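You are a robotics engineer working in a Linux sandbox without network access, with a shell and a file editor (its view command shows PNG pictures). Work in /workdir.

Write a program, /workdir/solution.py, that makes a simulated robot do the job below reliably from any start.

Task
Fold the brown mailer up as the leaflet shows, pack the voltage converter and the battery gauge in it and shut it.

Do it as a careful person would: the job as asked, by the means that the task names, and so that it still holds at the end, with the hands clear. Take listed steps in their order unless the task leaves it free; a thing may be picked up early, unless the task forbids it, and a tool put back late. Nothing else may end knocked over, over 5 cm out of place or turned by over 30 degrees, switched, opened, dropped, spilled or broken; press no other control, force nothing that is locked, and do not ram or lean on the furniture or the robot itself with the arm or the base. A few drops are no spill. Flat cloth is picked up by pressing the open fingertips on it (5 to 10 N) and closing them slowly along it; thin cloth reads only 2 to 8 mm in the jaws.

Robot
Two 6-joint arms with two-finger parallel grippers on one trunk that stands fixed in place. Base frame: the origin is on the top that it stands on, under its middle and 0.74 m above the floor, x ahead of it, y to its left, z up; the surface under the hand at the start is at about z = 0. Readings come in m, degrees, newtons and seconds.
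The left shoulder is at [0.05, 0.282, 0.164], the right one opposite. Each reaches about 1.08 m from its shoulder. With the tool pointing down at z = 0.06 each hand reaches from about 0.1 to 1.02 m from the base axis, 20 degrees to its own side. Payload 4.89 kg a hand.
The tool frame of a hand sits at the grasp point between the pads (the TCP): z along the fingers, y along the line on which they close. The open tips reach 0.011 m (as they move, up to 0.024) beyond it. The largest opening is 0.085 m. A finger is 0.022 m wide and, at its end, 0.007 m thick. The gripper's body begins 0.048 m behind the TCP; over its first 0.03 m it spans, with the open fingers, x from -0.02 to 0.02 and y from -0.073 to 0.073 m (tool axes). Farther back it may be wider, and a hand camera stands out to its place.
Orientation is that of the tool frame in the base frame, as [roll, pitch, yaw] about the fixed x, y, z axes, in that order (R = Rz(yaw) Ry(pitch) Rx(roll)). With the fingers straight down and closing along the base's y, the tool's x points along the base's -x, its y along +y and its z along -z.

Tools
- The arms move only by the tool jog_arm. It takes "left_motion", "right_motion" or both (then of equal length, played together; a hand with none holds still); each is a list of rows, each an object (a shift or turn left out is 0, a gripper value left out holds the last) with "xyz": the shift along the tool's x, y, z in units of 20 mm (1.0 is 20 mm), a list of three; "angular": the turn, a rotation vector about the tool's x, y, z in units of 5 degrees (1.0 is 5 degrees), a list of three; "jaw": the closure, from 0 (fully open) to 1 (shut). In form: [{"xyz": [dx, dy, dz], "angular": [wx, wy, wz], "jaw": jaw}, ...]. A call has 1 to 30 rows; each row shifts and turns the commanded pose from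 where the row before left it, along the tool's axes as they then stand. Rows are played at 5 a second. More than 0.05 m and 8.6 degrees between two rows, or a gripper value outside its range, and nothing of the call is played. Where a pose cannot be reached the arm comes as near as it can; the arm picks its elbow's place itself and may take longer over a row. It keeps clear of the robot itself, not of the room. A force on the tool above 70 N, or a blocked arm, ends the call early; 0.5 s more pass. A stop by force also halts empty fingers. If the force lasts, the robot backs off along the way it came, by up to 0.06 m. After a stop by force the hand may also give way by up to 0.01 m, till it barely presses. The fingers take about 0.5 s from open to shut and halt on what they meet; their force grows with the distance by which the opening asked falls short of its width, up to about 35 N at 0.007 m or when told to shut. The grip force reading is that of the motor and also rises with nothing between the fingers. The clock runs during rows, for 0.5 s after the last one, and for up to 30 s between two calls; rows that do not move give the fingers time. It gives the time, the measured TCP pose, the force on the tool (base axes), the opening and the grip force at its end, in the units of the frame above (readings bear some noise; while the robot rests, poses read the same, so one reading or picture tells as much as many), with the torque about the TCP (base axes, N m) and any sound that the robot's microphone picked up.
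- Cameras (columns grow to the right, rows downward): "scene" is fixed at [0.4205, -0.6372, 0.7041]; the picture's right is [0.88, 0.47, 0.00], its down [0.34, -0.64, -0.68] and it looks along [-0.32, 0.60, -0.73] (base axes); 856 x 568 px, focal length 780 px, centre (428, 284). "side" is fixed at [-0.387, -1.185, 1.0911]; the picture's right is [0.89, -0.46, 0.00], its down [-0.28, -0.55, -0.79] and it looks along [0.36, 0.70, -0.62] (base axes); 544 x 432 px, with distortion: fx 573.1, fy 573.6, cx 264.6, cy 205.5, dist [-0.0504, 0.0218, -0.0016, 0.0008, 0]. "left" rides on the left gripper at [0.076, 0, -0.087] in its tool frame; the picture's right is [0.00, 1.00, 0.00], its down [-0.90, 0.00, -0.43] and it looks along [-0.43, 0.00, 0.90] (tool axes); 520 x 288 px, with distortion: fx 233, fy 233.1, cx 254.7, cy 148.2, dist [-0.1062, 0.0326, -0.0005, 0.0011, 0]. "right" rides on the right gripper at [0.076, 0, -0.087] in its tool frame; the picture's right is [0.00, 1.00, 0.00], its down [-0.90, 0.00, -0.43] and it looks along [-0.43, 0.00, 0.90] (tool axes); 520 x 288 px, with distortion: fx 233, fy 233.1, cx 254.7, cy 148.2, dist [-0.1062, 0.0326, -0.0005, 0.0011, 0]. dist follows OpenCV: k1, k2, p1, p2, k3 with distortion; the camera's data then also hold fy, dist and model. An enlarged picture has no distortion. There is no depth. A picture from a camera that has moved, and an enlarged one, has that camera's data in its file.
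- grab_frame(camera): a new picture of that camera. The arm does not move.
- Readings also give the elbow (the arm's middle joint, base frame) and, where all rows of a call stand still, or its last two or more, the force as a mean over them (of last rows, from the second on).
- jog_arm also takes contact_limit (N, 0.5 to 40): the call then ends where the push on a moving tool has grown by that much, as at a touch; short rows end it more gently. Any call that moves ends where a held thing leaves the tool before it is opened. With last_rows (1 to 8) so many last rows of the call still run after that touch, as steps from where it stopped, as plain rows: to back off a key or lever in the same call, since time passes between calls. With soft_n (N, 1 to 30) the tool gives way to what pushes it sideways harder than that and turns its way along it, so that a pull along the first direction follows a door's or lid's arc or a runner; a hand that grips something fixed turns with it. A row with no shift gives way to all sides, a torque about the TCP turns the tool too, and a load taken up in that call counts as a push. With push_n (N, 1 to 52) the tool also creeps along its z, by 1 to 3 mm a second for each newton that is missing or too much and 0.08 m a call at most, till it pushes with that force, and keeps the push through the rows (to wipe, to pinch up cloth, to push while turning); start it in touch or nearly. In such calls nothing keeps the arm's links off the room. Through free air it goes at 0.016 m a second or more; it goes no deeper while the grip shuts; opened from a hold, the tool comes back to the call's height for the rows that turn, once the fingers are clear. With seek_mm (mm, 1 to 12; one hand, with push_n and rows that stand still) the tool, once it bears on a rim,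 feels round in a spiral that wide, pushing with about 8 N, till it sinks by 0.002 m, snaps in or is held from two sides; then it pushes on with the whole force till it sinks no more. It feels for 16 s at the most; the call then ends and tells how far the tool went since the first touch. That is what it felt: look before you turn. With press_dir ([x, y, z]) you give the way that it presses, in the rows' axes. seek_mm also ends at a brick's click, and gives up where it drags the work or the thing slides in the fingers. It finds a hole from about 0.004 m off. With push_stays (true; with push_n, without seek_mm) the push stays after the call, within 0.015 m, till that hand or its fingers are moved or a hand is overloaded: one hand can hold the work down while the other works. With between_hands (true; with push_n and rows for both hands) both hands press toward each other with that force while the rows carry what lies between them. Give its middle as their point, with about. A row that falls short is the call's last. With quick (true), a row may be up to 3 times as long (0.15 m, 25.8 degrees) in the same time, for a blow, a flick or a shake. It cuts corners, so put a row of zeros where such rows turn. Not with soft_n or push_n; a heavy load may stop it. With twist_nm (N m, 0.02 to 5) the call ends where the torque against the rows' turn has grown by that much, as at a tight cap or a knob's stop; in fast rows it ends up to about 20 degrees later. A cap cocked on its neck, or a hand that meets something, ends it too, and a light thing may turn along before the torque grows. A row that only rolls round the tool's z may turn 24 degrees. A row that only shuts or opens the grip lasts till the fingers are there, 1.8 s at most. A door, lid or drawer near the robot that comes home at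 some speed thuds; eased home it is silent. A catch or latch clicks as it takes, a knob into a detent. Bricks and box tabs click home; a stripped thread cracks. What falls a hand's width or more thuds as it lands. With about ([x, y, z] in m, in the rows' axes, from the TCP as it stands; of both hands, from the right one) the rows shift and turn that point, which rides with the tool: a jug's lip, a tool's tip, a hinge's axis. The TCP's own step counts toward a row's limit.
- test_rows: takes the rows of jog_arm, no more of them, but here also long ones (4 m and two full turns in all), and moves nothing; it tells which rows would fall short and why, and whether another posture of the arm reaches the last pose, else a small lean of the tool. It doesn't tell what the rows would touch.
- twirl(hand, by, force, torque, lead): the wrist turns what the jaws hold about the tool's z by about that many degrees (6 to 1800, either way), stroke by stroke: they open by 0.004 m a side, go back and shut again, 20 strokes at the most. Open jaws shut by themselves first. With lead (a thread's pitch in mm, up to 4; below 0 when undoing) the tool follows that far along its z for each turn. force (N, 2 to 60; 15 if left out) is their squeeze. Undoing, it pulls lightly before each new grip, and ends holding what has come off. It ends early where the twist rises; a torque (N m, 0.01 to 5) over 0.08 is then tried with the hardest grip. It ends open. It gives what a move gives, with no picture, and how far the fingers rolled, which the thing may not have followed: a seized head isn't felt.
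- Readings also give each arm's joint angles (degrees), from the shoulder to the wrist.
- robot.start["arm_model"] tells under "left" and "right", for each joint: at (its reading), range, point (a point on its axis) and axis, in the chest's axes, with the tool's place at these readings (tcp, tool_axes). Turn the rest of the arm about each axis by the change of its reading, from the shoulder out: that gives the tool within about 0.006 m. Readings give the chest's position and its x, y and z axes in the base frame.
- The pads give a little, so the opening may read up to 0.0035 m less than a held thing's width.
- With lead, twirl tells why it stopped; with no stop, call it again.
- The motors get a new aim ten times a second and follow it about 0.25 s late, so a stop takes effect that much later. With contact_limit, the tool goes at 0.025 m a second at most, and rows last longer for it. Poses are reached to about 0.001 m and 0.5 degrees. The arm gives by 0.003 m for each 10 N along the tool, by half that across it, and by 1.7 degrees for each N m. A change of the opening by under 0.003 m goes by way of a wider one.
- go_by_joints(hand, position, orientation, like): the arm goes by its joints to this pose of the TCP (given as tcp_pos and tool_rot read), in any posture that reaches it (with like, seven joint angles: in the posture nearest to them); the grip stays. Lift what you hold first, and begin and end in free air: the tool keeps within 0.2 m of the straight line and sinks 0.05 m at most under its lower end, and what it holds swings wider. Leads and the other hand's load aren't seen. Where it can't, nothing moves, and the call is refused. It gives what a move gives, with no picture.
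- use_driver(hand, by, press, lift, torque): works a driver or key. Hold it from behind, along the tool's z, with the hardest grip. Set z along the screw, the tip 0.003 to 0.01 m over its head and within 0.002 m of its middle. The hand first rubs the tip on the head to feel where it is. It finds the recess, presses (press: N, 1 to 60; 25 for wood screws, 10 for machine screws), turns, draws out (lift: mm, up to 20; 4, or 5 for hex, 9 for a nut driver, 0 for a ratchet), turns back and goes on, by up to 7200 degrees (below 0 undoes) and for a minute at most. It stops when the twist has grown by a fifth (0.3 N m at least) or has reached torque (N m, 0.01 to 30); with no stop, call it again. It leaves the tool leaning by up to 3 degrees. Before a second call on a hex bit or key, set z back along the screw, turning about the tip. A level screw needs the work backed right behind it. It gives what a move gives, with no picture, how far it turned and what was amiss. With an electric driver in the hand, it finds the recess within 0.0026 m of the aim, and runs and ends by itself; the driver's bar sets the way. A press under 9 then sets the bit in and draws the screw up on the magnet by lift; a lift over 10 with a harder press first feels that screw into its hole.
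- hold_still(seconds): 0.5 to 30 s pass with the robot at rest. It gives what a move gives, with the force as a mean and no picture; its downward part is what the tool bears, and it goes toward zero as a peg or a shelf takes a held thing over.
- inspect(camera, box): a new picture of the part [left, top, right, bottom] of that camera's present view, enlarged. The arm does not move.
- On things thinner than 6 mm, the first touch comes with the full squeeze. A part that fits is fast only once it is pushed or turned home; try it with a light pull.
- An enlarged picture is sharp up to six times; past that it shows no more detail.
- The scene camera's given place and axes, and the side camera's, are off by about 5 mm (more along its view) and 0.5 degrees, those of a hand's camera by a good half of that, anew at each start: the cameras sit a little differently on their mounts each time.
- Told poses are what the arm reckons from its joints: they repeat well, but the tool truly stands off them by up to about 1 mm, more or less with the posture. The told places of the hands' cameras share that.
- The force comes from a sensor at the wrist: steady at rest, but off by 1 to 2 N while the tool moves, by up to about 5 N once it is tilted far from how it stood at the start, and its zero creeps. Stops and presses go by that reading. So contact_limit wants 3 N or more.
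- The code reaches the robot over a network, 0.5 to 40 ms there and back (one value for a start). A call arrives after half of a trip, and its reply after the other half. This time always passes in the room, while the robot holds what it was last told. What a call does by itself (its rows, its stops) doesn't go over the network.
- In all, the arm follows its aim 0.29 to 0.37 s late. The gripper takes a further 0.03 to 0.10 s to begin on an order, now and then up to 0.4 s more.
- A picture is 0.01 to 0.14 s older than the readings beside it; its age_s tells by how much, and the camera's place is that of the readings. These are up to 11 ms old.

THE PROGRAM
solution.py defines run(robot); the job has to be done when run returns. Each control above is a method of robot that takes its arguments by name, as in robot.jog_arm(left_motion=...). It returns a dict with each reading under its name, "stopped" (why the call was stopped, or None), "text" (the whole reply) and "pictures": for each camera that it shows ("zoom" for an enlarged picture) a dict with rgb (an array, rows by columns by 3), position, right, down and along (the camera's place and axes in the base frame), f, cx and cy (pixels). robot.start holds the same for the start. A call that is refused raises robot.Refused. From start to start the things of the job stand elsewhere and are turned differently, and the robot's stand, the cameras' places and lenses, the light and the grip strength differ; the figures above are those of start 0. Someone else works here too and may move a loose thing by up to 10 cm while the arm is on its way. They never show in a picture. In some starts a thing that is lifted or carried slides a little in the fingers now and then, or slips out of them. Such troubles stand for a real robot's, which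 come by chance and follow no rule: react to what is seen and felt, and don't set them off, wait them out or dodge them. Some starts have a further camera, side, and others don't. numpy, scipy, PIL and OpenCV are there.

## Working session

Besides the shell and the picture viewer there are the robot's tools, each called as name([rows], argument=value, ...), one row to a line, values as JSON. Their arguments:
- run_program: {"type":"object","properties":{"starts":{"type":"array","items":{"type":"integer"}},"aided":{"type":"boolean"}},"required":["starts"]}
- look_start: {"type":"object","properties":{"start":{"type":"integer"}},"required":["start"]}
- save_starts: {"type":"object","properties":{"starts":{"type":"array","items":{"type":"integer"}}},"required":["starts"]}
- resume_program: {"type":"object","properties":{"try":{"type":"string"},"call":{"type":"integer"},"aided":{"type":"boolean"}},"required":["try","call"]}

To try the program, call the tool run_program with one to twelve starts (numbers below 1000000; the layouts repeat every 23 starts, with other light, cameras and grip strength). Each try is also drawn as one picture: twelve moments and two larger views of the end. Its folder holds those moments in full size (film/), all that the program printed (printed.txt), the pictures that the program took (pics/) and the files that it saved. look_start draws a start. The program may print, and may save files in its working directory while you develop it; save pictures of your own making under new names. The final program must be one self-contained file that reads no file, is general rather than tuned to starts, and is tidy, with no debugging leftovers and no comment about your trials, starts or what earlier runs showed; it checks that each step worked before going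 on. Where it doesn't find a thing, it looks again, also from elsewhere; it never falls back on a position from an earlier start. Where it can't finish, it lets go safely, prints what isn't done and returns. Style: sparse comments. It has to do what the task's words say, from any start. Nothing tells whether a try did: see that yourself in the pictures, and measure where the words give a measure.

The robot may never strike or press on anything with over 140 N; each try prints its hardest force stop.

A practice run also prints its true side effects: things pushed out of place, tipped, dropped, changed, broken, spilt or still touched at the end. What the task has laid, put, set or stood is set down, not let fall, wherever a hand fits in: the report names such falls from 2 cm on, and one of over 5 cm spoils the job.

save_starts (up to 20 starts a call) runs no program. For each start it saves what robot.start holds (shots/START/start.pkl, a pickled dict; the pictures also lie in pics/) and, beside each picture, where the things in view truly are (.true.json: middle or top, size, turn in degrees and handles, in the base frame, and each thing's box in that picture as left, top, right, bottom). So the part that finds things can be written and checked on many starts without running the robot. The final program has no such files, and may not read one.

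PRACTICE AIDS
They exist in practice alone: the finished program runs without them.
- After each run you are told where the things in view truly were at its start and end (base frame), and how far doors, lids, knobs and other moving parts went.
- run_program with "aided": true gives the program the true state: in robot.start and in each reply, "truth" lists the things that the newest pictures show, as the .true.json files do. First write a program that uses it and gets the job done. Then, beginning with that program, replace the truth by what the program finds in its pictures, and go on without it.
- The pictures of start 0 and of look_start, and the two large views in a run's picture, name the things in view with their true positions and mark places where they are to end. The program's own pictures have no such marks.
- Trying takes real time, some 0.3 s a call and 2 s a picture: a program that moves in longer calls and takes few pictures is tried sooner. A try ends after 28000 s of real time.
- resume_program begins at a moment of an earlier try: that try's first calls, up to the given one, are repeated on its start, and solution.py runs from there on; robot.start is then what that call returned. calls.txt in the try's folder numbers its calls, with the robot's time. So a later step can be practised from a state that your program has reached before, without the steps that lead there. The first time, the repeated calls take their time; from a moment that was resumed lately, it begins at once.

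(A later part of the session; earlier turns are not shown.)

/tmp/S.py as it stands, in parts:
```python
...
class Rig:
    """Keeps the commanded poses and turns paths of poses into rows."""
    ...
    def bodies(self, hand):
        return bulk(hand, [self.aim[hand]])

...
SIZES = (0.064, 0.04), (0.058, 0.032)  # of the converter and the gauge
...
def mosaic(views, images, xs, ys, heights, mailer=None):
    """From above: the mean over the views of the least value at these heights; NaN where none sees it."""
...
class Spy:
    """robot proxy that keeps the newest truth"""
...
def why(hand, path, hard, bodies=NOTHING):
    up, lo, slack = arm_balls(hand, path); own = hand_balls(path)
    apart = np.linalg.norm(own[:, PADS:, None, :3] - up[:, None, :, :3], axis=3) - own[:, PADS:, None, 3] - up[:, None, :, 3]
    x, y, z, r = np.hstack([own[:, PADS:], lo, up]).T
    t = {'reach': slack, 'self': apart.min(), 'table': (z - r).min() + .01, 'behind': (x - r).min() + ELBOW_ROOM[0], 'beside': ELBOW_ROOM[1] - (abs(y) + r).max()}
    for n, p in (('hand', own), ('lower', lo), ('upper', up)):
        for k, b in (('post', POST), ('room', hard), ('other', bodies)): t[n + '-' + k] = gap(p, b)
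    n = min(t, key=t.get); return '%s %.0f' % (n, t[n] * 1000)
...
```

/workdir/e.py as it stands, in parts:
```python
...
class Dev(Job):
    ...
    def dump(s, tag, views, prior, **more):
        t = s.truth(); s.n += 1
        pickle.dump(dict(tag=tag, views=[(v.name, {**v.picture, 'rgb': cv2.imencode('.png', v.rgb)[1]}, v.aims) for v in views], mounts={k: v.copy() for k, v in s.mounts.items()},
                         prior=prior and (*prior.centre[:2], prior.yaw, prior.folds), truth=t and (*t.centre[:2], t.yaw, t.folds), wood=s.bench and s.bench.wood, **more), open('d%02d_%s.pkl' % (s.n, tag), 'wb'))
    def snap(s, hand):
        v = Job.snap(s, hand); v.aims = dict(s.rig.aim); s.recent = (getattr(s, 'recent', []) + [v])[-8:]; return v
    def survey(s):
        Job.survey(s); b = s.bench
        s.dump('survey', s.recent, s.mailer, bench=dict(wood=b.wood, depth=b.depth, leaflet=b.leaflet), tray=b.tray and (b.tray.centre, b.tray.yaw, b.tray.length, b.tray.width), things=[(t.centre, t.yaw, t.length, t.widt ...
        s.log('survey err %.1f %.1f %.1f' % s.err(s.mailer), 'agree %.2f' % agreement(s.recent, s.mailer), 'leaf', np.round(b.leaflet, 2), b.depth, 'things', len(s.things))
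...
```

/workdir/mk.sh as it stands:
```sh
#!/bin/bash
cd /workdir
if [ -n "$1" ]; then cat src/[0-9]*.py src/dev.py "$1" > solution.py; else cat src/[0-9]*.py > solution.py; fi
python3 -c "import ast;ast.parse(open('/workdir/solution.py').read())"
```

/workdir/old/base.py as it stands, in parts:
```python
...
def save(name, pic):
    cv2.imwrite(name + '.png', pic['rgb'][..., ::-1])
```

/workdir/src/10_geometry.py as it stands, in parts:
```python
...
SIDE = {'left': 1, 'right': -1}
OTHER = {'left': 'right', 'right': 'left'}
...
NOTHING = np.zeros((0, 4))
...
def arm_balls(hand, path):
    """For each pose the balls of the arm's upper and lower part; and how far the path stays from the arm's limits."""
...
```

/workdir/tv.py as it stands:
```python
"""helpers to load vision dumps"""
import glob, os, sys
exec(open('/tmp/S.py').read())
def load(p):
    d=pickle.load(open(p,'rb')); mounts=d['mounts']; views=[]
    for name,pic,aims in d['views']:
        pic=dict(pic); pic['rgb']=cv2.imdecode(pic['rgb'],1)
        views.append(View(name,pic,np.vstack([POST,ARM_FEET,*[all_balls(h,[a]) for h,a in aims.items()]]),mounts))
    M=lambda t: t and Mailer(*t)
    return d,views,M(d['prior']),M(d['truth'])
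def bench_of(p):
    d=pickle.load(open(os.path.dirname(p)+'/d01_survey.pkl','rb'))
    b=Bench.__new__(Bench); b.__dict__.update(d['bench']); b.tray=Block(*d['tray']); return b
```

```bash
cd /workdir; cat > x.py <<'E'
def run(robot):
    r=robot.start; rig=Rig(robot)
    for h in SIDE:
        print(h, r[h+'_tcp_pos'], r[h+'_tool_rot'], r.get(h+'_joint angles') or r.get(h+'_joint_angles'), r[h+'_elbow'])
        up,lo,_=arm_balls(h,[rig.aim[h]]); print(' model elbow',up[0,-1,:3],'forearm',lo[0,0,:3],lo[0,10,:3],'bend',lo[0,15,:3], why(h,[rig.aim[h]],NOTHING))
    for c in ('scene','side','left','right'):
        try: robot.grab_frame(camera=c)
        except Exception as e: print(e)
E
./mk.sh x.py
```

```text
(no output)
```

resume_program(try="051_start6", call=47)

```text
start 6: the program ran to its end; ended at 131 s after 4 calls; force stops 0; side effects: post mailer is still touched; picture: runs/052_start6/film.png
truly, at the start (base frame, m): brown mailer middle [0.159, 0.144, 0.002], turned -99.0 degrees; voltage converter middle [0.225, -0.22, 0.012], turned 11.0 degrees; brown mailer inside top [0.163, 0.144, 0.003], turned -99.0 degrees; battery gauge middle [0.226, -0.134, 0.009], turned 118.0 degrees; mailer leaflet middle [0.488, -0.087, 0.134], turned -98.0 degrees; brown mailer right lid wing middle [0.302, 0.022, 0.002], turned to 0.0 degrees (shut 90.0, open 0.0); blue parts tray middle [0.192, -0.26, 0.006], turned -62.0 degrees; brown mailer tuck flap middle [0.392, 0.108, 0.002], turned to -0.1 degrees (shut 90.0, open 0.0); brown mailer right back ear middle [0.221, 0.026, 0.002], turned to 0.0 degrees (shut 90.0, open 0.0); brown mailer left lid wing middle [0.333, 0.217, 0.002], turned to 0.0 degrees (shut 90.0, open 0.0);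 brown mailer lid middle [0.317, 0.119, 0.002], turned to 0.0 degrees (shut 90.0, open 0.0); brown mailer right inner wall middle [0.13, -0.036, 0.002], turned to -0.0 degrees (shut 90.0, open 0.0); brown mailer right wall top middle [0.135, -0.005, 0.002], turned to -0.0 degrees (shut 90.0, open 0.0)
truly, at the end (base frame, m): brown mailer middle [0.159, 0.145, 0.002], turned -99.0 degrees; voltage converter middle [0.225, -0.22, 0.012], turned 11.0 degrees; brown mailer inside top [0.163, 0.144, 0.003], turned -99.0 degrees; battery gauge middle [0.283, -0.34, 0.009], turned 0.0 degrees; brown mailer back wall middle [0.239, 0.132, 0.002], turned to 0.0 degrees (shut 90.0, open 0.0); brown mailer right outer wall middle [0.141, 0.028, 0.002], turned to 0.0 degrees (shut 90.0, open 0.0); brown mailer right back ear middle [0.221, 0.026, 0.002], turned to 0.0 degrees (shut 90.0, open 0.0); brown mailer front wall middle [0.079, 0.157, 0.002], turned to 0.0 degrees (shut 90.0, open 0.0); brown mailer right wall top middle [0.136, -0.005, 0.002], turned to -0.0 degrees (shut 90.0, open 0.0); brown mailer right front ear middle [0.064, 0.051, 0.002], turned to 0.0 degrees (shut 90.0, open 0.0); brown mailer lid middle [0.317, 0.12, 0.002], turned to -0.0 degrees (shut 90.0, open 0.0); brown mailer left outer wall middle [0.177, 0.261, 0.002], turned to 0.0 degrees (shut 90.0, open 0.0); brown mailer left back ear middle [0.254, 0.238, 0.002], turned to 0.0 degrees (shut 90.0, open 0.0); brown mailer right inner wall middle [0.131, -0.036, 0.002], turned to -0.0 degrees (shut 90.0, open 0.0); brown mailer right lid wing middle [0.302, 0.022, 0.002], turned to 0.0 degrees (shut 90.0, open 0.0); brown mailer left front ear middle [0.097, 0.263, 0.002], turned to -0.0 degrees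 (shut 90.0, open 0.0)
truly, parts that move: brown mailer right lid wing turns from 90 (shut) to 0 (open) degrees: 0 at the start, 0 to 0 on the way, 0 at the end; brown mailer tuck flap turns from 90 (shut) to 0 (open) degrees: -0.1 at the start, -0.1 to -0.1 on the way, -0.1 at the end; brown mailer right back ear turns from 90 (shut) to 0 (open) degrees: 0 at the start, 0 to 0 on the way, 0 at the end; brown mailer left lid wing turns from 90 (shut) to 0 (open) degrees: 0 at the start, 0 to 0 on the way, 0 at the end; brown mailer lid turns from 90 (shut) to 0 (open) degrees: 0 at the start, 0 to 0 on the way, -0 at the end; brown mailer right inner wall turns from 90 (shut) to 0 (open) degrees: -0 at the start, -0 to -0 on the way, -0 at the end; brown mailer right wall top turns from 90 (shut) to 0 (open) degrees: -0 at the start, -0 to -0 on the way, -0 at the end; brown mailer left back ear turns from 90 (shut) to 0 (open) degrees: -0 at the start, -0 to -0 on the way, 0 at the end
left [0.0645, 0.1613, 0.381] [166.3, 5.9, 171.4] [69.8, -27.6, 0.0, 104.2, 67.2, 101.6, 62.8] [-0.015, 0.6021, 0.541]
 model elbow [-0.0269  0.5981  0.5405] forearm [-0.0147  0.6026  0.5405] [0.1244 0.225  0.6361] bend [-0.0021  0.2008  0.6311] beside 25
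right [0.1726, 0.1135, 0.0282] [159.8, 18.7, -12.1] [59.2, 31.1, 0.0, 96.9, 102.5, 79.9, -114.3] [0.166, -0.228, 0.528]
 model elbow [ 0.1551 -0.2212  0.5279] forearm [ 0.1663 -0.2278  0.5279] [0.3329 0.052  0.273 ] bend [0.2151 0.1024 0.2863] table 29
```

```bash
cd /workdir; ls runs/052_start6/pics | tail -8; python3 - <<'E'
from PIL import Image
import glob
a=Image.open(sorted(glob.glob('runs/052_start6/pics/*scene.png'))[-1]); b=Image.open(sorted(glob.glob('runs/052_start6/pics/*side.png'))[-1]); c=Image.open('runs/051_start6/pics/000_side.png')
m=Image.new('RGB',(1400,864)); m.paste(a,(0,0)); m.paste(b,(856,0)); m.paste(c,(856,432)); m.save('v.png')
E
```

```text
065_scene.json
065_scene.png
066_side.json
066_side.png
067_left.json
067_left.png
068_right.json
068_right.png
```

View /workdir/v.png

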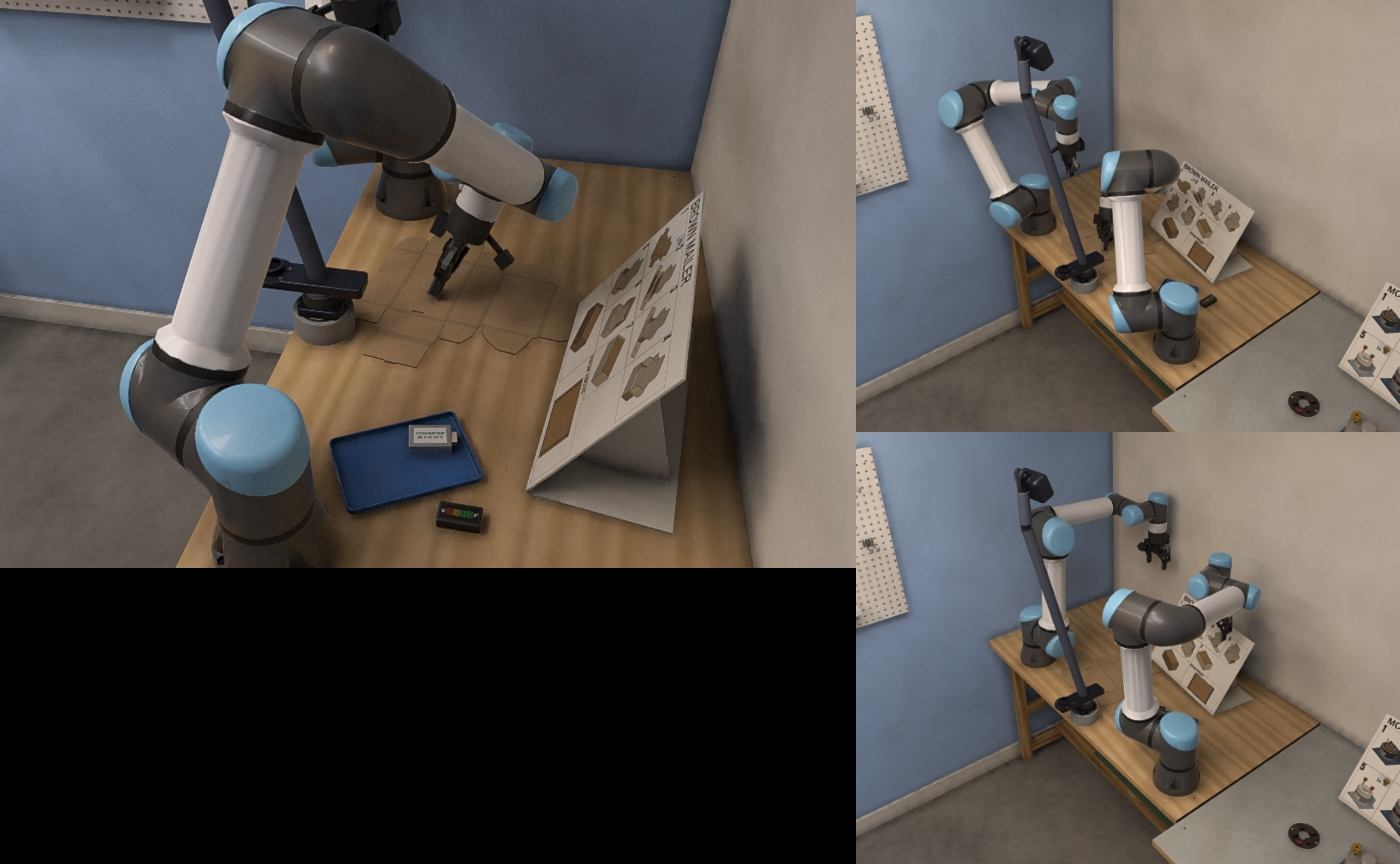

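```bash
cd /workdir
python3 - <<'E'
t=open('e.py').read()
t=t[:t.index('def run(robot):')]+'''def run(robot):
    out = sys.stdout; sys.stdout = open('log.txt', 'w')
    robot = Spy(robot); job = Dev(robot)
    job.survey()
    job.dump('rest', [job.snap(h) for h in SIDE], job.mailer)
    sys.stdout = out
'''
open('x.py','w').write(t)
E
./mk.sh x.py
```

```text
(no output)
```

run_program(starts=[1,4,7,9,11,12,15,17,18,19,22], aided=true)

```text
start 1: the program ran to its end; ended at 68 s after 27 calls; force stops 0; side effects: none; picture: runs/053_start1/film.png
truly, at the start (base frame, m): brown mailer middle [0.217, -0.124, 0.002], turned 110.0 degrees; voltage converter middle [0.095, 0.209, 0.012], turned -68.0 degrees; brown mailer inside top [0.214, -0.125, 0.003], turned 110.0 degrees; battery gauge middle [0.33, 0.281, 0.009], turned 140.0 degrees; brown mailer left front ear middle [0.328, -0.198, 0.002], turned to -0.0 degrees (shut 90.0, open 0.0); brown mailer front wall middle [0.293, -0.097, 0.002], turned to 0.0 degrees (shut 90.0, open 0.0); brown mailer left inner wall middle [0.279, -0.296, 0.002], turned to -0.0 degrees (shut 90.0, open 0.0); brown mailer left wall top middle [0.268, -0.266, 0.002], turned to -0.0 degrees (shut 90.0, open 0.0)
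truly, at the end (base frame, m): brown mailer middle [0.217, -0.124, 0.002], turned 110.0 degrees; voltage converter middle [0.095, 0.209, 0.012], turned -68.0 degrees; brown mailer inside top [0.214, -0.125, 0.003], turned 110.0 degrees; battery gauge middle [0.33, 0.281, 0.009], turned 140.0 degrees
truly, parts that move: brown mailer left front ear turns from 90 (shut) to 0 (open) degrees: -0 at the start, -0 to -0 on the way, -0 at the end; brown mailer front wall turns from 90 (shut) to 0 (open) degrees: 0 at the start, 0 to 0 on the way, 0 at the end; brown mailer left inner wall turns from 90 (shut) to 0 (open) degrees: -0 at the start, -0 to -0 on the way, -0 at the end; brown mailer left wall top turns from 90 (shut) to 0 (open) degrees: -0 at the start, -0 to -0 on the way, -0 at the end; brown mailer right inner wall turns from 90 (shut) to 0 (open) degrees: -0 at the start, -0 to -0 on the way, -0 at the end; brown mailer right front ear turns from 90 (shut) to 0 (open) degrees: -0 at the start, -0 to -0 on the way, -0 at the end; brown mailer right wall top turns from 90 (shut) to 0 (open) degrees: -0 at the start, -0 to -0 on the way, -0 at the end; brown mailer right outer wall turns from 90 (shut) to 0 (open) degrees: -0 at the start, -0 to -0 on the way, -0 at the end

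start 4: the program ran to its end; ended at 71 s after 29 calls; force stops 0; side effects: none; picture: runs/053_start4/film.png
truly, at the start (base frame, m): brown mailer middle [0.16, -0.118, 0.002], turned 92.0 degrees; voltage converter middle [0.209, 0.29, 0.008], turned 167.0 degrees; brown mailer inside top [0.156, -0.118, 0.003], turned 92.0 degrees; battery gauge middle [0.005, 0.219, 0.013], turned 75.0 degrees; brown mailer front wall middle [0.24, -0.115, 0.002], turned to 0.0 degrees (shut 90.0, open 0.0); brown mailer right front ear middle [0.235, -0.007, 0.002], turned to -0.0 degrees (shut 90.0, open 0.0); brown mailer left front ear middle [0.244, -0.222, 0.002], turned to -0.0 degrees (shut 90.0, open 0.0)
truly, at the end (base frame, m): brown mailer middle [0.16, -0.118, 0.002], turned 92.0 degrees; voltage converter middle [0.209, 0.29, 0.008], turned 167.0 degrees; brown mailer inside top [0.156, -0.118, 0.003], turned 92.0 degrees; battery gauge middle [0.005, 0.219, 0.013], turned 75.0 degrees
truly, parts that move: brown mailer front wall turns from 90 (shut) to 0 (open) degrees: 0 at the start, 0 to 0 on the way, 0 at the end; brown mailer right front ear turns from 90 (shut) to 0 (open) degrees: -0 at the start, -0 to -0 on the way, -0 at the end; brown mailer left front ear turns from 90 (shut) to 0 (open) degrees: -0 at the start, -0 to -0 on the way, -0 at the end; brown mailer right inner wall turns from 90 (shut) to 0 (open) degrees: -0 at the start, -0 to -0 on the way, -0 at the end; brown mailer right wall top turns from 90 (shut) to 0 (open) degrees: -0 at the start, -0 to -0 on the way, -0 at the end; brown mailer right outer wall turns from 90 (shut) to 0 (open) degrees: -0 at the start, -0 to -0 on the way, -0 at the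 end; brown mailer right back ear turns from 90 (shut) to 0 (open) degrees: 0 at the start, 0 to 0 on the way, 0 at the end; brown mailer back wall turns from 90 (shut) to 0 (open) degrees: -0 at the start, -0 to -0 on the way, -0 at the end

start 7: the program ran to its end; ended at 67 s after 24 calls; force stops 0; side effects: none; picture: runs/053_start7/film.png
truly, at the start (base frame, m): brown mailer middle [0.203, -0.1, 0.002], turned 106.0 degrees; voltage converter middle [0.005, 0.221, 0.012], turned 52.0 degrees; brown mailer inside top [0.199, -0.101, 0.003], turned 106.0 degrees; battery gauge middle [0.11, 0.249, 0.013], turned 31.0 degrees; brown mailer left front ear middle [0.309, -0.181, 0.002], turned to -0.0 degrees (shut 90.0, open 0.0); brown mailer front wall middle [0.28, -0.077, 0.002], turned to 0.0 degrees (shut 90.0, open 0.0); brown mailer left outer wall middle [0.236, -0.213, 0.002], turned to -0.0 degrees (shut 90.0, open 0.0); brown mailer left wall top middle [0.245, -0.245, 0.002], turned to -0.0 degrees (shut 90.0, open 0.0); brown mailer left inner wall middle [0.254, -0.275, 0.002], turned to -0.0 degrees (shut 90.0, open 0.0); brown mailer right front ear middle [0.249, 0.026, 0.002], turned to -0.0 degrees (shut 90.0, open 0.0)
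truly, at the end (base frame, m): brown mailer middle [0.203, -0.1, 0.002], turned 106.0 degrees; voltage converter middle [0.005, 0.221, 0.012], turned 52.0 degrees; brown mailer inside top [0.199, -0.101, 0.003], turned 106.0 degrees; battery gauge middle [0.11, 0.249, 0.013], turned 31.0 degrees
truly, parts that move: brown mailer left front ear turns from 90 (shut) to 0 (open) degrees: -0 at the start, -0 to -0 on the way, -0 at the end; brown mailer front wall turns from 90 (shut) to 0 (open) degrees: 0 at the start, 0 to 0 on the way, 0 at the end; brown mailer left outer wall turns from 90 (shut) to 0 (open) degrees: -0 at the start, -0 to -0 on the way, -0 at the end; brown mailer left wall top turns from 90 (shut) to 0 (open) degrees: -0 at the start, -0 to -0 on the way, -0 at the end; brown mailer left inner wall turns from 90 (shut) to 0 (open) degrees: -0 at the start, -0 to -0 on the way, -0 at the end; brown mailer right front ear turns from 90 (shut) to 0 (open) degrees: -0 at the start, -0 to -0 on the way, -0 at the end; brown mailer right inner wall turns from 90 (shut) to 0 (open) degrees: -0 at the start, -0 to -0 on the way, -0 at the end; brown mailer right wall top turns from 90 (shut) to 0 (open) degrees: -0 at the start, -0 to -0 on the way, -0 at the end

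start 9: the program ran to its end; ended at 69 s after 28 calls; force stops 0; side effects: none; picture: runs/053_start9/film.png
truly, at the start (base frame, m): brown mailer middle [0.188, -0.078, 0.002], turned 108.0 degrees; voltage converter middle [0.036, 0.147, 0.008], turned -115.0 degrees; brown mailer inside top [0.184, -0.079, 0.003], turned 108.0 degrees; battery gauge middle [0.095, 0.259, 0.013], turned -106.0 degrees; brown mailer left front ear middle [0.297, -0.156, 0.002], turned to -0.0 degrees (shut 90.0, open 0.0); brown mailer front wall middle [0.265, -0.053, 0.002], turned to 0.0 degrees (shut 90.0, open 0.0); brown mailer left wall top middle [0.235, -0.222, 0.002], turned to -0.0 degrees (shut 90.0, open 0.0); brown mailer left outer wall middle [0.225, -0.19, 0.002], turned to -0.0 degrees (shut 90.0, open 0.0); brown mailer left inner wall middle [0.244, -0.252, 0.002], turned to -0.0 degrees (shut 90.0, open 0.0); burnt brushplate middle [0.1, 0.81, 0.008], turned 102.0 degrees; brown mailer right front ear middle [0.231, 0.049, 0.002], turned to -0.0 degrees (shut 90.0, open 0.0)
truly, at the end (base frame, m): brown mailer middle [0.188, -0.078, 0.002], turned 108.0 degrees; voltage converter middle [0.036, 0.147, 0.008], turned -115.0 degrees; brown mailer inside top [0.184, -0.079, 0.003], turned 108.0 degrees; battery gauge middle [0.095, 0.259, 0.013], turned -106.0 degrees
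truly, parts that move: brown mailer left front ear turns from 90 (shut) to 0 (open) degrees: -0 at the start, -0 to -0 on the way, -0 at the end; brown mailer front wall turns from 90 (shut) to 0 (open) degrees: 0 at the start, 0 to 0 on the way, 0 at the end; brown mailer left wall top turns from 90 (shut) to 0 (open) degrees: -0 at the start, -0 to -0 on the way, -0 at the end; brown mailer left outer wall turns from 90 (shut) to 0 (open) degrees: -0 at the start, -0 to -0 on the way, -0 at the end; brown mailer left inner wall turns from 90 (shut) to 0 (open) degrees: -0 at the start, -0 to -0 on the way, -0 at the end; brown mailer right front ear turns from 90 (shut) to 0 (open) degrees: -0 at the start, -0 to -0 on the way, -0 at the end; brown mailer right inner wall turns from 90 (shut) to 0 (open) degrees: -0 at the start, -0 to -0 on the way, -0 at the end; brown mailer right wall top turns from 90 (shut) to 0 (open) degrees: -0 at the start, -0 to -0 on the way, -0 at the end

start 11: the program ran to its end; ended at 75 s after 28 calls; force stops 0; side effects: none; picture: runs/053_start11/film.png
truly, at the start (base frame, m): brown mailer middle [0.107, -0.147, 0.002], turned 98.0 degrees; voltage converter middle [0.028, 0.278, 0.012], turned 31.0 degrees; brown mailer inside top [0.103, -0.148, 0.003], turned 98.0 degrees; battery gauge middle [0.236, 0.065, 0.009], turned 79.0 degrees
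truly, at the end (base frame, m): brown mailer middle [0.107, -0.147, 0.002], turned 98.0 degrees; voltage converter middle [0.028, 0.278, 0.012], turned 31.0 degrees; brown mailer inside top [0.103, -0.148, 0.003], turned 98.0 degrees; battery gauge middle [0.236, 0.065, 0.009], turned 79.0 degrees
truly, parts that move: brown mailer right inner wall turns from 90 (shut) to 0 (open) degrees: 0 at the start, 0 to 0 on the way, 0 at the end; brown mailer right front ear turns from 90 (shut) to 0 (open) degrees: 0 at the start, 0 to 0 on the way, 0 at the end; brown mailer right wall top turns from 90 (shut) to 0 (open) degrees: 0 at the start, 0 to 0 on the way, 0 at the end; brown mailer front wall turns from 90 (shut) to 0 (open) degrees: 0 at the start, 0 to 0 on the way, 0 at the end; brown mailer right outer wall turns from 90 (shut) to 0 (open) degrees: 0 at the start, 0 to 0 on the way, 0 at the end; brown mailer left front ear turns from 90 (shut) to 0 (open) degrees: -0 at the start, -0 to -0 on the way, -0 at the end; brown mailer right back ear turns from 90 (shut) to 0 (open) degrees: 0 at the start, 0 to 0 on the way, 0 at the end; brown mailer back wall turns from 90 (shut) to 0 (open) degrees: 0 at the start, 0 to 0 on the way, 0 at the end

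start 12: the program ran to its end; ended at 71 s after 28 calls; force stops 0; side effects: none; picture: runs/053_start12/film.png
truly, at the start (base frame, m): brown mailer middle [0.143, -0.165, 0.002], turned 104.0 degrees; voltage converter middle [0.242, 0.158, 0.008], turned 65.0 degrees; brown mailer inside top [0.139, -0.166, 0.003], turned 104.0 degrees; battery gauge middle [0.059, 0.246, 0.013], turned 23.0 degrees; brown mailer left front ear middle [0.247, -0.249, 0.002], turned to -0.0 degrees (shut 90.0, open 0.0); brown mailer left inner wall middle [0.188, -0.342, 0.002], turned to -0.0 degrees (shut 90.0, open 0.0); brown mailer left wall top middle [0.18, -0.311, 0.002], turned to -0.0 degrees (shut 90.0, open 0.0); brown mailer front wall middle [0.221, -0.145, 0.002], turned to 0.0 degrees (shut 90.0, open 0.0); brown mailer left outer wall middle [0.172, -0.279, 0.002], turned to -0.0 degrees (shut 90.0, open 0.0)
truly, at the end (base frame, m): brown mailer middle [0.143, -0.165, 0.002], turned 104.0 degrees; voltage converter middle [0.242, 0.158, 0.008], turned 65.0 degrees; brown mailer inside top [0.139, -0.166, 0.003], turned 104.0 degrees; battery gauge middle [0.059, 0.246, 0.013], turned 23.0 degrees
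truly, parts that move: brown mailer left front ear turns from 90 (shut) to 0 (open) degrees: -0 at the start, -0 to -0 on the way, -0 at the end; brown mailer left inner wall turns from 90 (shut) to 0 (open) degrees: -0 at the start, -0 to -0 on the way, -0 at the end; brown mailer left wall top turns from 90 (shut) to 0 (open) degrees: -0 at the start, -0 to -0 on the way, -0 at the end; brown mailer front wall turns from 90 (shut) to 0 (open) degrees: 0 at the start, 0 to 0 on the way, 0 at the end; brown mailer left outer wall turns from 90 (shut) to 0 (open) degrees: -0 at the start, -0 to -0 on the way, -0 at the end; brown mailer right inner wall turns from 90 (shut) to 0 (open) degrees: -0 at the start, -0 to -0 on the way, -0 at the end; brown mailer right front ear turns from 90 (shut) to 0 (open) degrees: -0 at the start, -0 to -0 on the way, -0 at the end; brown mailer right wall top turns from 90 (shut) to 0 (open) degrees: -0 at the start, -0 to -0 on the way, -0 at the end

start 15: the program ran to its end; ended at 67 s after 25 calls; force stops 0; side effects: none; picture: runs/053_start15/film.png
truly, at the start (base frame, m): brown mailer middle [0.185, -0.074, 0.002], turned 110.0 degrees; voltage converter middle [0.024, 0.2, 0.008], turned -1.0 degrees; brown mailer inside top [0.181, -0.075, 0.003], turned 110.0 degrees; battery gauge middle [0.12, 0.155, 0.01], turned 77.0 degrees; brown mailer left front ear middle [0.296, -0.148, 0.002], turned to -0.0 degrees (shut 90.0, open 0.0); brown mailer front wall middle [0.261, -0.047, 0.002], turned to 0.0 degrees (shut 90.0, open 0.0)
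truly, at the end (base frame, m): brown mailer middle [0.185, -0.074, 0.002], turned 110.0 degrees; voltage converter middle [0.024, 0.2, 0.008], turned -1.0 degrees; brown mailer inside top [0.181, -0.075, 0.003], turned 110.0 degrees; battery gauge middle [0.12, 0.155, 0.01], turned 77.0 degrees
truly, parts that move: brown mailer left front ear turns from 90 (shut) to 0 (open) degrees: -0 at the start, -0 to -0 on the way, -0 at the end; brown mailer front wall turns from 90 (shut) to 0 (open) degrees: 0 at the start, 0 to 0 on the way, 0 at the end; brown mailer right front ear turns from 90 (shut) to 0 (open) degrees: -0 at the start, -0 to -0 on the way, -0 at the end; brown mailer right inner wall turns from 90 (shut) to 0 (open) degrees: -0 at the start, -0 to -0 on the way, -0 at the end; brown mailer right wall top turns from 90 (shut) to 0 (open) degrees: -0 at the start, -0 to -0 on the way, -0 at the end; brown mailer right outer wall turns from 90 (shut) to 0 (open) degrees: 0 at the start, 0 to 0 on the way, 0 at the end; brown mailer left outer wall turns from 90 (shut) to 0 (open) degrees: -0 at the start, -0 to -0 on the way, -0 at the end; brown mailer back wall turns from 90 (shut) to 0 (open) degrees: -0 at the start, -0 to -0 on the way, -0 at the end

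start 17: the program ran to its end; ended at 69 s after 27 calls; force stops 0; side effects: none; picture: runs/053_start17/film.png
truly, at the start (base frame, m): brown mailer middle [0.144, -0.143, 0.002], turned 92.0 degrees; voltage converter middle [0.128, 0.215, 0.012], turned 54.0 degrees; brown mailer inside top [0.14, -0.143, 0.003], turned 92.0 degrees; battery gauge middle [0.265, 0.185, 0.009], turned -56.0 degrees
truly, at the end (base frame, m): brown mailer middle [0.144, -0.143, 0.002], turned 92.0 degrees; voltage converter middle [0.128, 0.215, 0.012], turned 54.0 degrees; brown mailer inside top [0.14, -0.143, 0.003], turned 92.0 degrees; battery gauge middle [0.265, 0.185, 0.009], turned -56.0 degrees
truly, parts that move: brown mailer right inner wall turns from 90 (shut) to 0 (open) degrees: -0 at the start, -0 to -0 on the way, -0 at the end; brown mailer right wall top turns from 90 (shut) to 0 (open) degrees: -0 at the start, -0 to -0 on the way, -0 at the end; brown mailer right front ear turns from 90 (shut) to 0 (open) degrees: 0 at the start, 0 to 0 on the way, 0 at the end; brown mailer right outer wall turns from 90 (shut) to 0 (open) degrees: 0 at the start, 0 to 0 on the way, 0 at the end; brown mailer front wall turns from 90 (shut) to 0 (open) degrees: 0 at the start, 0 to 0 on the way, 0 at the end; brown mailer right back ear turns from 90 (shut) to 0 (open) degrees: 0 at the start, 0 to 0 on the way, 0 at the end; brown mailer left front ear turns from 90 (shut) to 0 (open) degrees: -0 at the start, -0 to -0 on the way, -0 at the end; brown mailer right lid wing turns from 90 (shut) to 0 (open) degrees: 0.1 at the start, 0.1 to 0.1 on the way, 0.1 at the end

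start 18: the program ran to its end; ended at 67 s after 26 calls; force stops 0; side effects: none; picture: runs/053_start18/film.png
truly, at the start (base frame, m): brown mailer middle [0.142, 0.106, 0.002], turned -101.0 degrees; voltage converter middle [0.237, -0.194, 0.012], turned -164.0 degrees; brown mailer inside top [0.146, 0.105, 0.003], turned -101.0 degrees; battery gauge middle [0.009, -0.203, 0.009], turned -95.0 degrees; mailer leaflet middle [0.511, 0.023, 0.134], turned -85.0 degrees; brown mailer tuck flap middle [0.374, 0.06, 0.002], turned to -0.1 degrees (shut 90.0, open 0.0); brown mailer lid middle [0.299, 0.074, 0.002], turned to 0.0 degrees (shut 90.0, open 0.0); brown mailer left lid wing middle [0.319, 0.171, 0.002], turned to 0.0 degrees (shut 90.0, open 0.0); brown mailer right lid wing middle [0.28, -0.022, 0.002], turned to -0.0 degrees (shut 90.0, open 0.0); brown mailer back wall middle [0.222, 0.09, 0.002], turned to 0.0 degrees (shut 90.0, open 0.0); brown mailer left back ear middle [0.241, 0.196, 0.002], turned to 0.0 degrees (shut 90.0, open 0.0); brown mailer right back ear middle [0.199, -0.015, 0.002], turned to -0.0 degrees (shut 90.0, open 0.0); brown mailer left outer wall middle [0.165, 0.221, 0.002], turned to 0.0 degrees (shut 90.0, open 0.0); brown mailer left wall top middle [0.171, 0.254, 0.002], turned to 0.0 degrees (shut 90.0, open 0.0); brown mailer left inner wall middle [0.177, 0.285, 0.002], turned to 0.0 degrees (shut 90.0, open 0.0); brown mailer right outer wall middle [0.119, -0.01, 0.002], turned to -0.0 degrees (shut 90.0, open 0.0)
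truly, at the end (base frame, m): brown mailer middle [0.142, 0.106, 0.002], turned -101.0 degrees; voltage converter middle [0.237, -0.194, 0.012], turned -164.0 degrees; brown mailer inside top [0.146, 0.105, 0.003], turned -101.0 degrees; battery gauge middle [0.009, -0.203, 0.009], turned -95.0 degrees
truly, parts that move: brown mailer tuck flap turns from 90 (shut) to 0 (open) degrees: -0.1 at the start, -0.1 to -0.1 on the way, -0.1 at the end; brown mailer lid turns from 90 (shut) to 0 (open) degrees: 0 at the start, 0 to 0 on the way, 0 at the end; brown mailer left lid wing turns from 90 (shut) to 0 (open) degrees: 0 at the start, 0 to 0 on the way, 0 at the end; brown mailer right lid wing turns from 90 (shut) to 0 (open) degrees: -0 at the start, -0 to -0 on the way, -0 at the end; brown mailer back wall turns from 90 (shut) to 0 (open) degrees: 0 at the start, 0 to 0 on the way, 0 at the end; brown mailer left back ear turns from 90 (shut) to 0 (open) degrees: 0 at the start, 0 to 0 on the way, 0 at the end; brown mailer right back ear turns from 90 (shut) to 0 (open) degrees: -0 at the start, -0 to -0 on the way, -0 at the end; brown mailer left outer wall turns from 90 (shut) to 0 (open) degrees: 0 at the start, 0 to 0 on the way, 0 at the end

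start 19: the program ran to its end; ended at 68 s after 28 calls; force stops 0; side effects: none; picture: runs/053_start19/film.png
truly, at the start (base frame, m): brown mailer middle [0.156, -0.109, 0.002], turned 118.0 degrees; voltage converter middle [0.021, 0.136, 0.012], turned -110.0 degrees; brown mailer inside top [0.153, -0.111, 0.003], turned 118.0 degrees; battery gauge middle [0.241, 0.177, 0.009], turned -138.0 degrees; brown mailer left front ear middle [0.277, -0.166, 0.002], turned to -0.0 degrees (shut 90.0, open 0.0); brown mailer left inner wall middle [0.243, -0.27, 0.002], turned to -0.0 degrees (shut 90.0, open 0.0); brown mailer left wall top middle [0.228, -0.242, 0.002], turned to -0.0 degrees (shut 90.0, open 0.0)
truly, at the end (base frame, m): brown mailer middle [0.156, -0.109, 0.002], turned 118.0 degrees; voltage converter middle [0.021, 0.136, 0.012], turned -110.0 degrees; brown mailer inside top [0.153, -0.111, 0.003], turned 118.0 degrees; battery gauge middle [0.241, 0.177, 0.009], turned -138.0 degrees
truly, parts that move: brown mailer left front ear turns from 90 (shut) to 0 (open) degrees: -0 at the start, -0 to -0 on the way, -0 at the end; brown mailer left inner wall turns from 90 (shut) to 0 (open) degrees: -0 at the start, -0 to -0 on the way, -0 at the end; brown mailer left wall top turns from 90 (shut) to 0 (open) degrees: -0 at the start, -0 to -0 on the way, -0 at the end; brown mailer right front ear turns from 90 (shut) to 0 (open) degrees: -0 at the start, -0 to -0 on the way, -0 at the end; brown mailer right inner wall turns from 90 (shut) to 0 (open) degrees: -0 at the start, -0 to -0 on the way, -0 at the end; brown mailer right wall top turns from 90 (shut) to 0 (open) degrees: -0 at the start, -0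 to -0 on the way, -0 at the end; brown mailer right outer wall turns from 90 (shut) to 0 (open) degrees: -0 at the start, -0 to -0 on the way, -0 at the end; brown mailer front wall turns from 90 (shut) to 0 (open) degrees: 0 at the start, 0 to 0 on the way, 0 at the end

start 22: the program ran to its end; ended at 67 s after 27 calls; force stops 0; side effects: none; picture: runs/053_start22/film.png
truly, at the start (base frame, m): brown mailer middle [0.15, -0.104, 0.002], turned 94.0 degrees; voltage converter middle [0.103, 0.265, 0.012], turned -39.0 degrees; brown mailer inside top [0.146, -0.105, 0.003], turned 94.0 degrees; battery gauge middle [0.234, 0.169, 0.009], turned -101.0 degrees; brown mailer front wall middle [0.231, -0.099, 0.002], turned to 0.0 degrees (shut 90.0, open 0.0)
truly, at the end (base frame, m): brown mailer middle [0.15, -0.104, 0.002], turned 94.0 degrees; voltage converter middle [0.103, 0.265, 0.012], turned -39.0 degrees; brown mailer inside top [0.146, -0.105, 0.003], turned 94.0 degrees; battery gauge middle [0.234, 0.169, 0.009], turned -101.0 degrees
truly, parts that move: brown mailer front wall turns from 90 (shut) to 0 (open) degrees: 0 at the start, 0 to 0 on the way, 0 at the end; brown mailer right inner wall turns from 90 (shut) to 0 (open) degrees: -0 at the start, -0 to -0 on the way, -0 at the end; brown mailer right wall top turns from 90 (shut) to 0 (open) degrees: -0 at the start, -0 to -0 on the way, -0 at the end; brown mailer right front ear turns from 90 (shut) to 0 (open) degrees: -0 at the start, -0 to -0 on the way, -0 at the end; brown mailer right outer wall turns from 90 (shut) to 0 (open) degrees: -0 at the start, -0 to -0 on the way, -0 at the end; brown mailer left front ear turns from 90 (shut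) to 0 (open) degrees: -0 at the start, -0 to -0 on the way, -0 at the end; brown mailer right back ear turns from 90 (shut) to 0 (open) degrees: 0 at the start, 0 to 0 on the way, 0 at the end; brown mailer back wall turns from 90 (shut) to 0 (open) degrees: -0 at the start, -0 to -0 on the way, -0 at the end
```

```bash
cd /workdir; ./mk.sh e0.py; cp solution.py /tmp/S.py; cat > mkbench.py <<'E'
exec(open('/workdir/tv.py').read())
out=pickle.load(open('benches.pkl','rb')); L=pickle.load(open('layouts.pkl','rb'))
for f in sorted(glob.glob('runs/05[13]_start*/d01_survey.pkl')):
    s=int(f.split('start')[1].split('/')[0]); d=pickle.load(open(f,'rb'))
    out[s]=dict(m=d['truth'][:3],bench=d['bench'],tray=d['tray'])
    T=[np.linalg.norm(t[0][:2]-L[s][k][:2])*1000 for t in d['things'] for z,k in zip(SIZES,('voltage converter','battery gauge')) if z==(t[2],t[3])]
    print(s,np.round(d['bench']['leaflet'],2),d['bench']['depth'],np.round(T),open(f[:-14]+'log.txt').readline()[12:45])
pickle.dump(out,open('benches.pkl','wb')); print(sorted(out))
E
python3 mkbench.py; cat > t.py <<'E'
exec(open('tv.py').read())
ims=[]
xs,ys=np.arange(-.4,.8,.005),np.arange(-.9,.9,.005)
for s in (18,1,4,11,12,19):
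    d,views,_,_=load('runs/053_start%d/d02_rest.pkl'%s); d1,v1,_,_=load('runs/053_start%d/d01_survey.pkl'%s)
    views+=v1
    im=np.dstack([mosaic(views,[v.rgb[...,c] for v in views],xs,ys,[0]) for c in range(3)])
    im=np.nan_to_num(im).astype(np.uint8)[::-1,::-1].copy()
    for y in (-.7,-.6,.6,.7): im[::6,int((.9-y)/.005)-1]=(255,0,0)
    for x in (-.3,0): im[int((.8-x)/.005)-1,::6]=(0,255,0)
    cv2.putText(im,str(s),(5,20),0,.7,(255,255,0),2); ims.append(im)
cv2.imwrite('v.png',np.vstack([np.hstack(ims[:3]),np.hstack(ims[3:])])[...,::-1])
E
python3 t.py
```

```text
0 [0.42 0.   2.  ] [-0.05  0.63] [7. 1.] rvey err 0.9 -0.4 0.0 agree 0.24 
13 [ -0.14  -0.05 168.  ] [-0.35   0.302] [2. 0.] rvey err 0.2 -0.6 -0.0 agree 0.31
16 [0.4  0.09 2.  ] [-0.05   0.622] [5. 1.] rvey err 0.6 0.2 -0.3 agree 0.27 
20 [ -0.1   -0.04 190.  ] [-0.35  0.35] [3. 2.] rvey err -0.1 -0.4 0.3 agree 0.27
3 [ -0.1   -0.03 182.  ] [-0.35  0.35] [5. 0.] rvey err 0.4 -1.5 0.0 agree 0.29 
6 [  0.39  -0.07 352.  ] [-0.05   0.626] [4. 2.] rvey err 0.2 -0.0 0.1 agree 0.22 
1 [ -0.07  -0.1  178.  ] [-0.35   0.402] [3. 2.] rvey err -0.2 -0.6 -0.6 agree 0.2
11 [ -0.15  -0.01 182.  ] [-0.35   0.302] [6. 1.] rvey err -0.4 0.3 0.3 agree 0.28 
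12 [ -0.13   0.01 172.  ] [-0.35   0.302] [0. 4.] rvey err 1.0 -0.9 0.2 agree 0.27 
15 [ -0.11   0.06 172.  ] [-0.35  0.35] [2. 1.] rvey err 1.2 -1.5 -0.4 agree 0.22
17 [ -0.1    0.05 182.  ] [-0.35  0.35] [2. 1.] rvey err 0.3 -0.4 -0.5 agree 0.22
18 [0.41 0.03 4.  ] [-0.05   0.626] [3. 1.] rvey err 0.6 0.3 -0.2 agree 0.26 
19 [ -0.13   0.02 176.  ] [-0.35   0.302] [2. 1.] rvey err -0.2 -0.9 0.3 agree 0.24
22 [ -0.12  -0.02 174.  ] [-0.35  0.35] [4. 1.] rvey err 0.7 -0.2 -0.5 agree 0.27
4 [ -0.17  -0.08 178.  ] [-0.35   0.302] [3. 3.] rvey err -0.1 0.6 0.3 agree 0.25 
7 [ -0.15  -0.04 186.  ] [-0.35   0.302] [3. 3.] rvey err 0.6 -1.0 0.3 agree 0.28 
9 [ -0.11  -0.04 188.  ] [-0.35  0.35] [2. 1.] rvey err 0.3 -0.9 -0.3 agree 0.24
[0, 1, 2, 3, 4, 5, 6, 7, 8, 9, 10, 11, 12, 13, 14, 15, 16, 17, 18, 19, 20, 21, 22]
```

View /workdir/v.png

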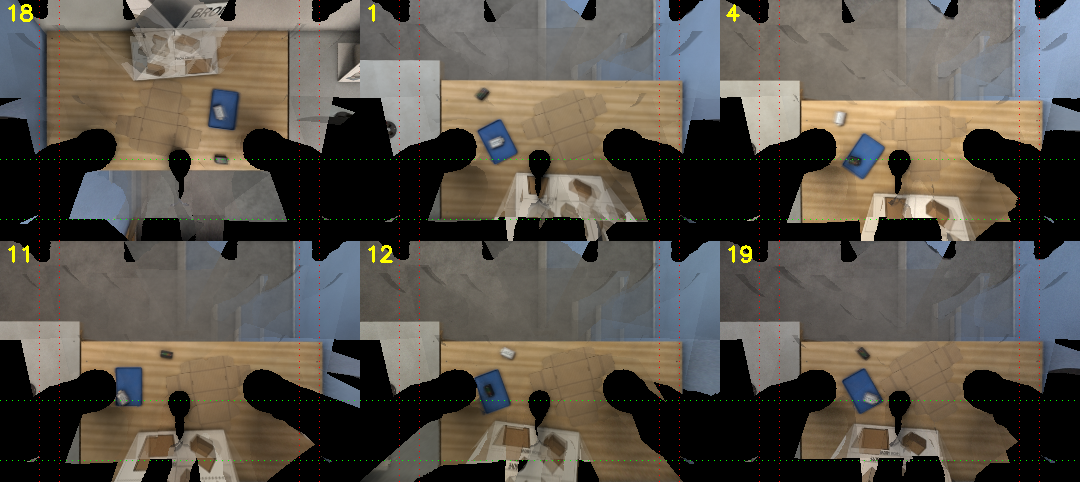

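```bash
cd /workdir; cat > x.py <<'E'
def run(robot):
    r=robot.start; rig=Rig(robot)
    for h in SIDE:
        print(h, r[h+'_tcp_pos'], r[h+'_tool_rot'], r.get(h+'_joint angles') or r.get(h+'_joint_angles'), r[h+'_elbow'])
        up,lo,_=arm_balls(h,[rig.aim[h]]); print(' model elbow',up[0,-1,:3],'forearm',lo[0,0,:3],lo[0,10,:3],'bend',lo[0,15,:3], why(h,[rig.aim[h]],NOTHING,rig.bodies(OTHER[h])))
    for c in ('scene','side'):
        try: robot.grab_frame(camera=c)
        except Exception as e: print(e)
E
./mk.sh x.py
```

```text
(no output)
```

resume_program(try="051_start3", call=481)

```text
start 3: the program ran to its end; ended at 1487 s after 2 calls; force stops 0; side effects: post mailer front is still touched; picture: runs/054_start3/film.png
truly, at the start (base frame, m): brown mailer middle [0.226, -0.02, 0.002], turned 69.0 degrees; voltage converter middle [0.269, 0.182, 0.011], turned 172.0 degrees; brown mailer inside top [0.222, -0.019, 0.003], turned 69.0 degrees; battery gauge middle [0.224, 0.34, 0.009], turned -95.0 degrees; brass thumb nut middle [0.115, 0.962, 0.11], turned 90.0 degrees; burnt brushplate middle [0.1, 0.81, 0.008], turned 102.0 degrees; brown mailer right front ear middle [0.339, 0.052, 0.002], turned to -0.0 degrees (shut 90.0, open 0.0); motor end cover middle [0.115, 1.0, 0.092], turned 90.0 degrees; brown mailer front wall middle [0.301, -0.049, 0.002], turned to -0.0 degrees (shut 90.0, open 0.0); brass thumb nut middle [0.115, 1.038, 0.11], turned 90.0 degrees; brown mailer right wall top middle [0.28, 0.121, 0.002], turned to -0.0 degrees (shut 90.0, open 0.0); brown mailer right outer wall middle [0.268, 0.09, 0.002], turned to 0.0 degrees (shut 90.0, open 0.0); brown mailer right inner wall middle [0.292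, 0.151, 0.002], turned to -0.0 degrees (shut 90.0, open 0.0)
truly, at the end (base frame, m): brown mailer middle [0.225, -0.06, 0.002], turned 178.0 degrees; voltage converter middle [0.256, -0.071, 0.011], turned -94.0 degrees; battery gauge middle [0.198, -0.066, 0.012], turned 88.0 degrees; brown mailer front wall middle [0.227, -0.007, 0.031], turned to 88.3 degrees (shut 90.0, open 0.0); brown mailer left inner wall middle [0.307, -0.062, 0.033], turned to 98.3 degrees (shut 90.0, open 0.0); brown mailer left wall top middle [0.311, -0.062, 0.061], turned to 80.9 degrees (shut 90.0, open 0.0); brown mailer left outer wall middle [0.314, -0.062, 0.031], turned to 89.6 degrees (shut 90.0, open 0.0); brown mailer back wall middle [0.224, -0.114, 0.031], turned to 84.6 degrees (shut 90.0, open 0.0); brown mailer left lid wing middle [0.302, -0.104, 0.112], turned to 88.6 degrees (shut 90.0, open 0.0); brown mailer right inner wall middle [0.144, -0.057, 0.033], turned to 93.0 degrees (shut 90.0, open 0.0); brown mailer right wall top middle [0.14, -0.057, 0.061], turned to 86.2 degrees (shut 90.0, open 0.0); brown mailer right outer wall middle [0.137, -0.057, 0.032], turned to 89.5 degrees (shut 90.0, open 0.0); brown mailer lid middle [0.224, -0.123, 0.11], turned to -0.9 degrees (shut 90.0, open 0.0); brown mailer right lid wing middle [0.125, -0.119, 0.11], turned to 1.1 degrees (shut 90.0, open 0.0); brown mailer tuck flap middle [0.223, -0.131, 0.185], turned to 0.9 degrees (shut 90.0, open 0.0); blue parts tray middle [0.071, 0.247, 0.006], turned 95.0 degrees
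truly, parts that move: brown mailer right front ear turns from 90 (shut) to 0 (open) degrees: -0 at the start, -0.4 to 150.4 on the way, 89.4 at the end; brown mailer front wall turns from 90 (shut) to 0 (open) degrees: -0 at the start, -0 to 134.4 on the way, 88.3 at the end; brown mailer right wall top turns from 90 (shut) to 0 (open) degrees: -0 at the start, -0.1 to 87.1 on the way, 86.2 at the end; brown mailer right outer wall turns from 90 (shut) to 0 (open) degrees: 0 at the start, 0 to 90.3 on the way, 89.5 at the end; brown mailer right inner wall turns from 90 (shut) to 0 (open) degrees: -0 at the start, -0 to 110.3 on the way, 93 at the end; brown mailer right back ear turns from 90 (shut) to 0 (open) degrees: 0 at the start, -48.6 to 154.2 on the way, 89.4 at the end; brown mailer right lid wing turns from 90 (shut) to 0 (open) degrees: 0 at the start, 0 to 1.4 on the way, 1.1 at the end; brown mailer back wall turns from 90 (shut) to 0 (open) degrees: 0 at the start, 0 to 153.3 on the way, 84.6 at the end
left [0.2614, -0.0083, 0.05] [178.6, 0.0, -1.7] [47.9, 11.5, 0.0, 126.2, 138.8, 89.1, -133.8] [0.1121, 0.3521, 0.5799]
 model elbow [0.1022 0.3436 0.5804] forearm [0.1118 0.3523 0.5804] [0.2984 0.1462 0.2742] bend [0.1945 0.0717 0.2902] table 29
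right [-0.0005, -0.2292, 0.2625] [-149.3, -2.4, -149.1] [86.7, -25.9, 0.0, 120.3, 67.2, 105.0, 58.8] [0.0419, -0.605, 0.5461]
 model elbow [ 0.0291 -0.6043  0.5462] forearm [ 0.0421 -0.6051  0.5462] [ 0.0663 -0.1935  0.5145] bend [-0.0617 -0.2075  0.5162] beside 19
```

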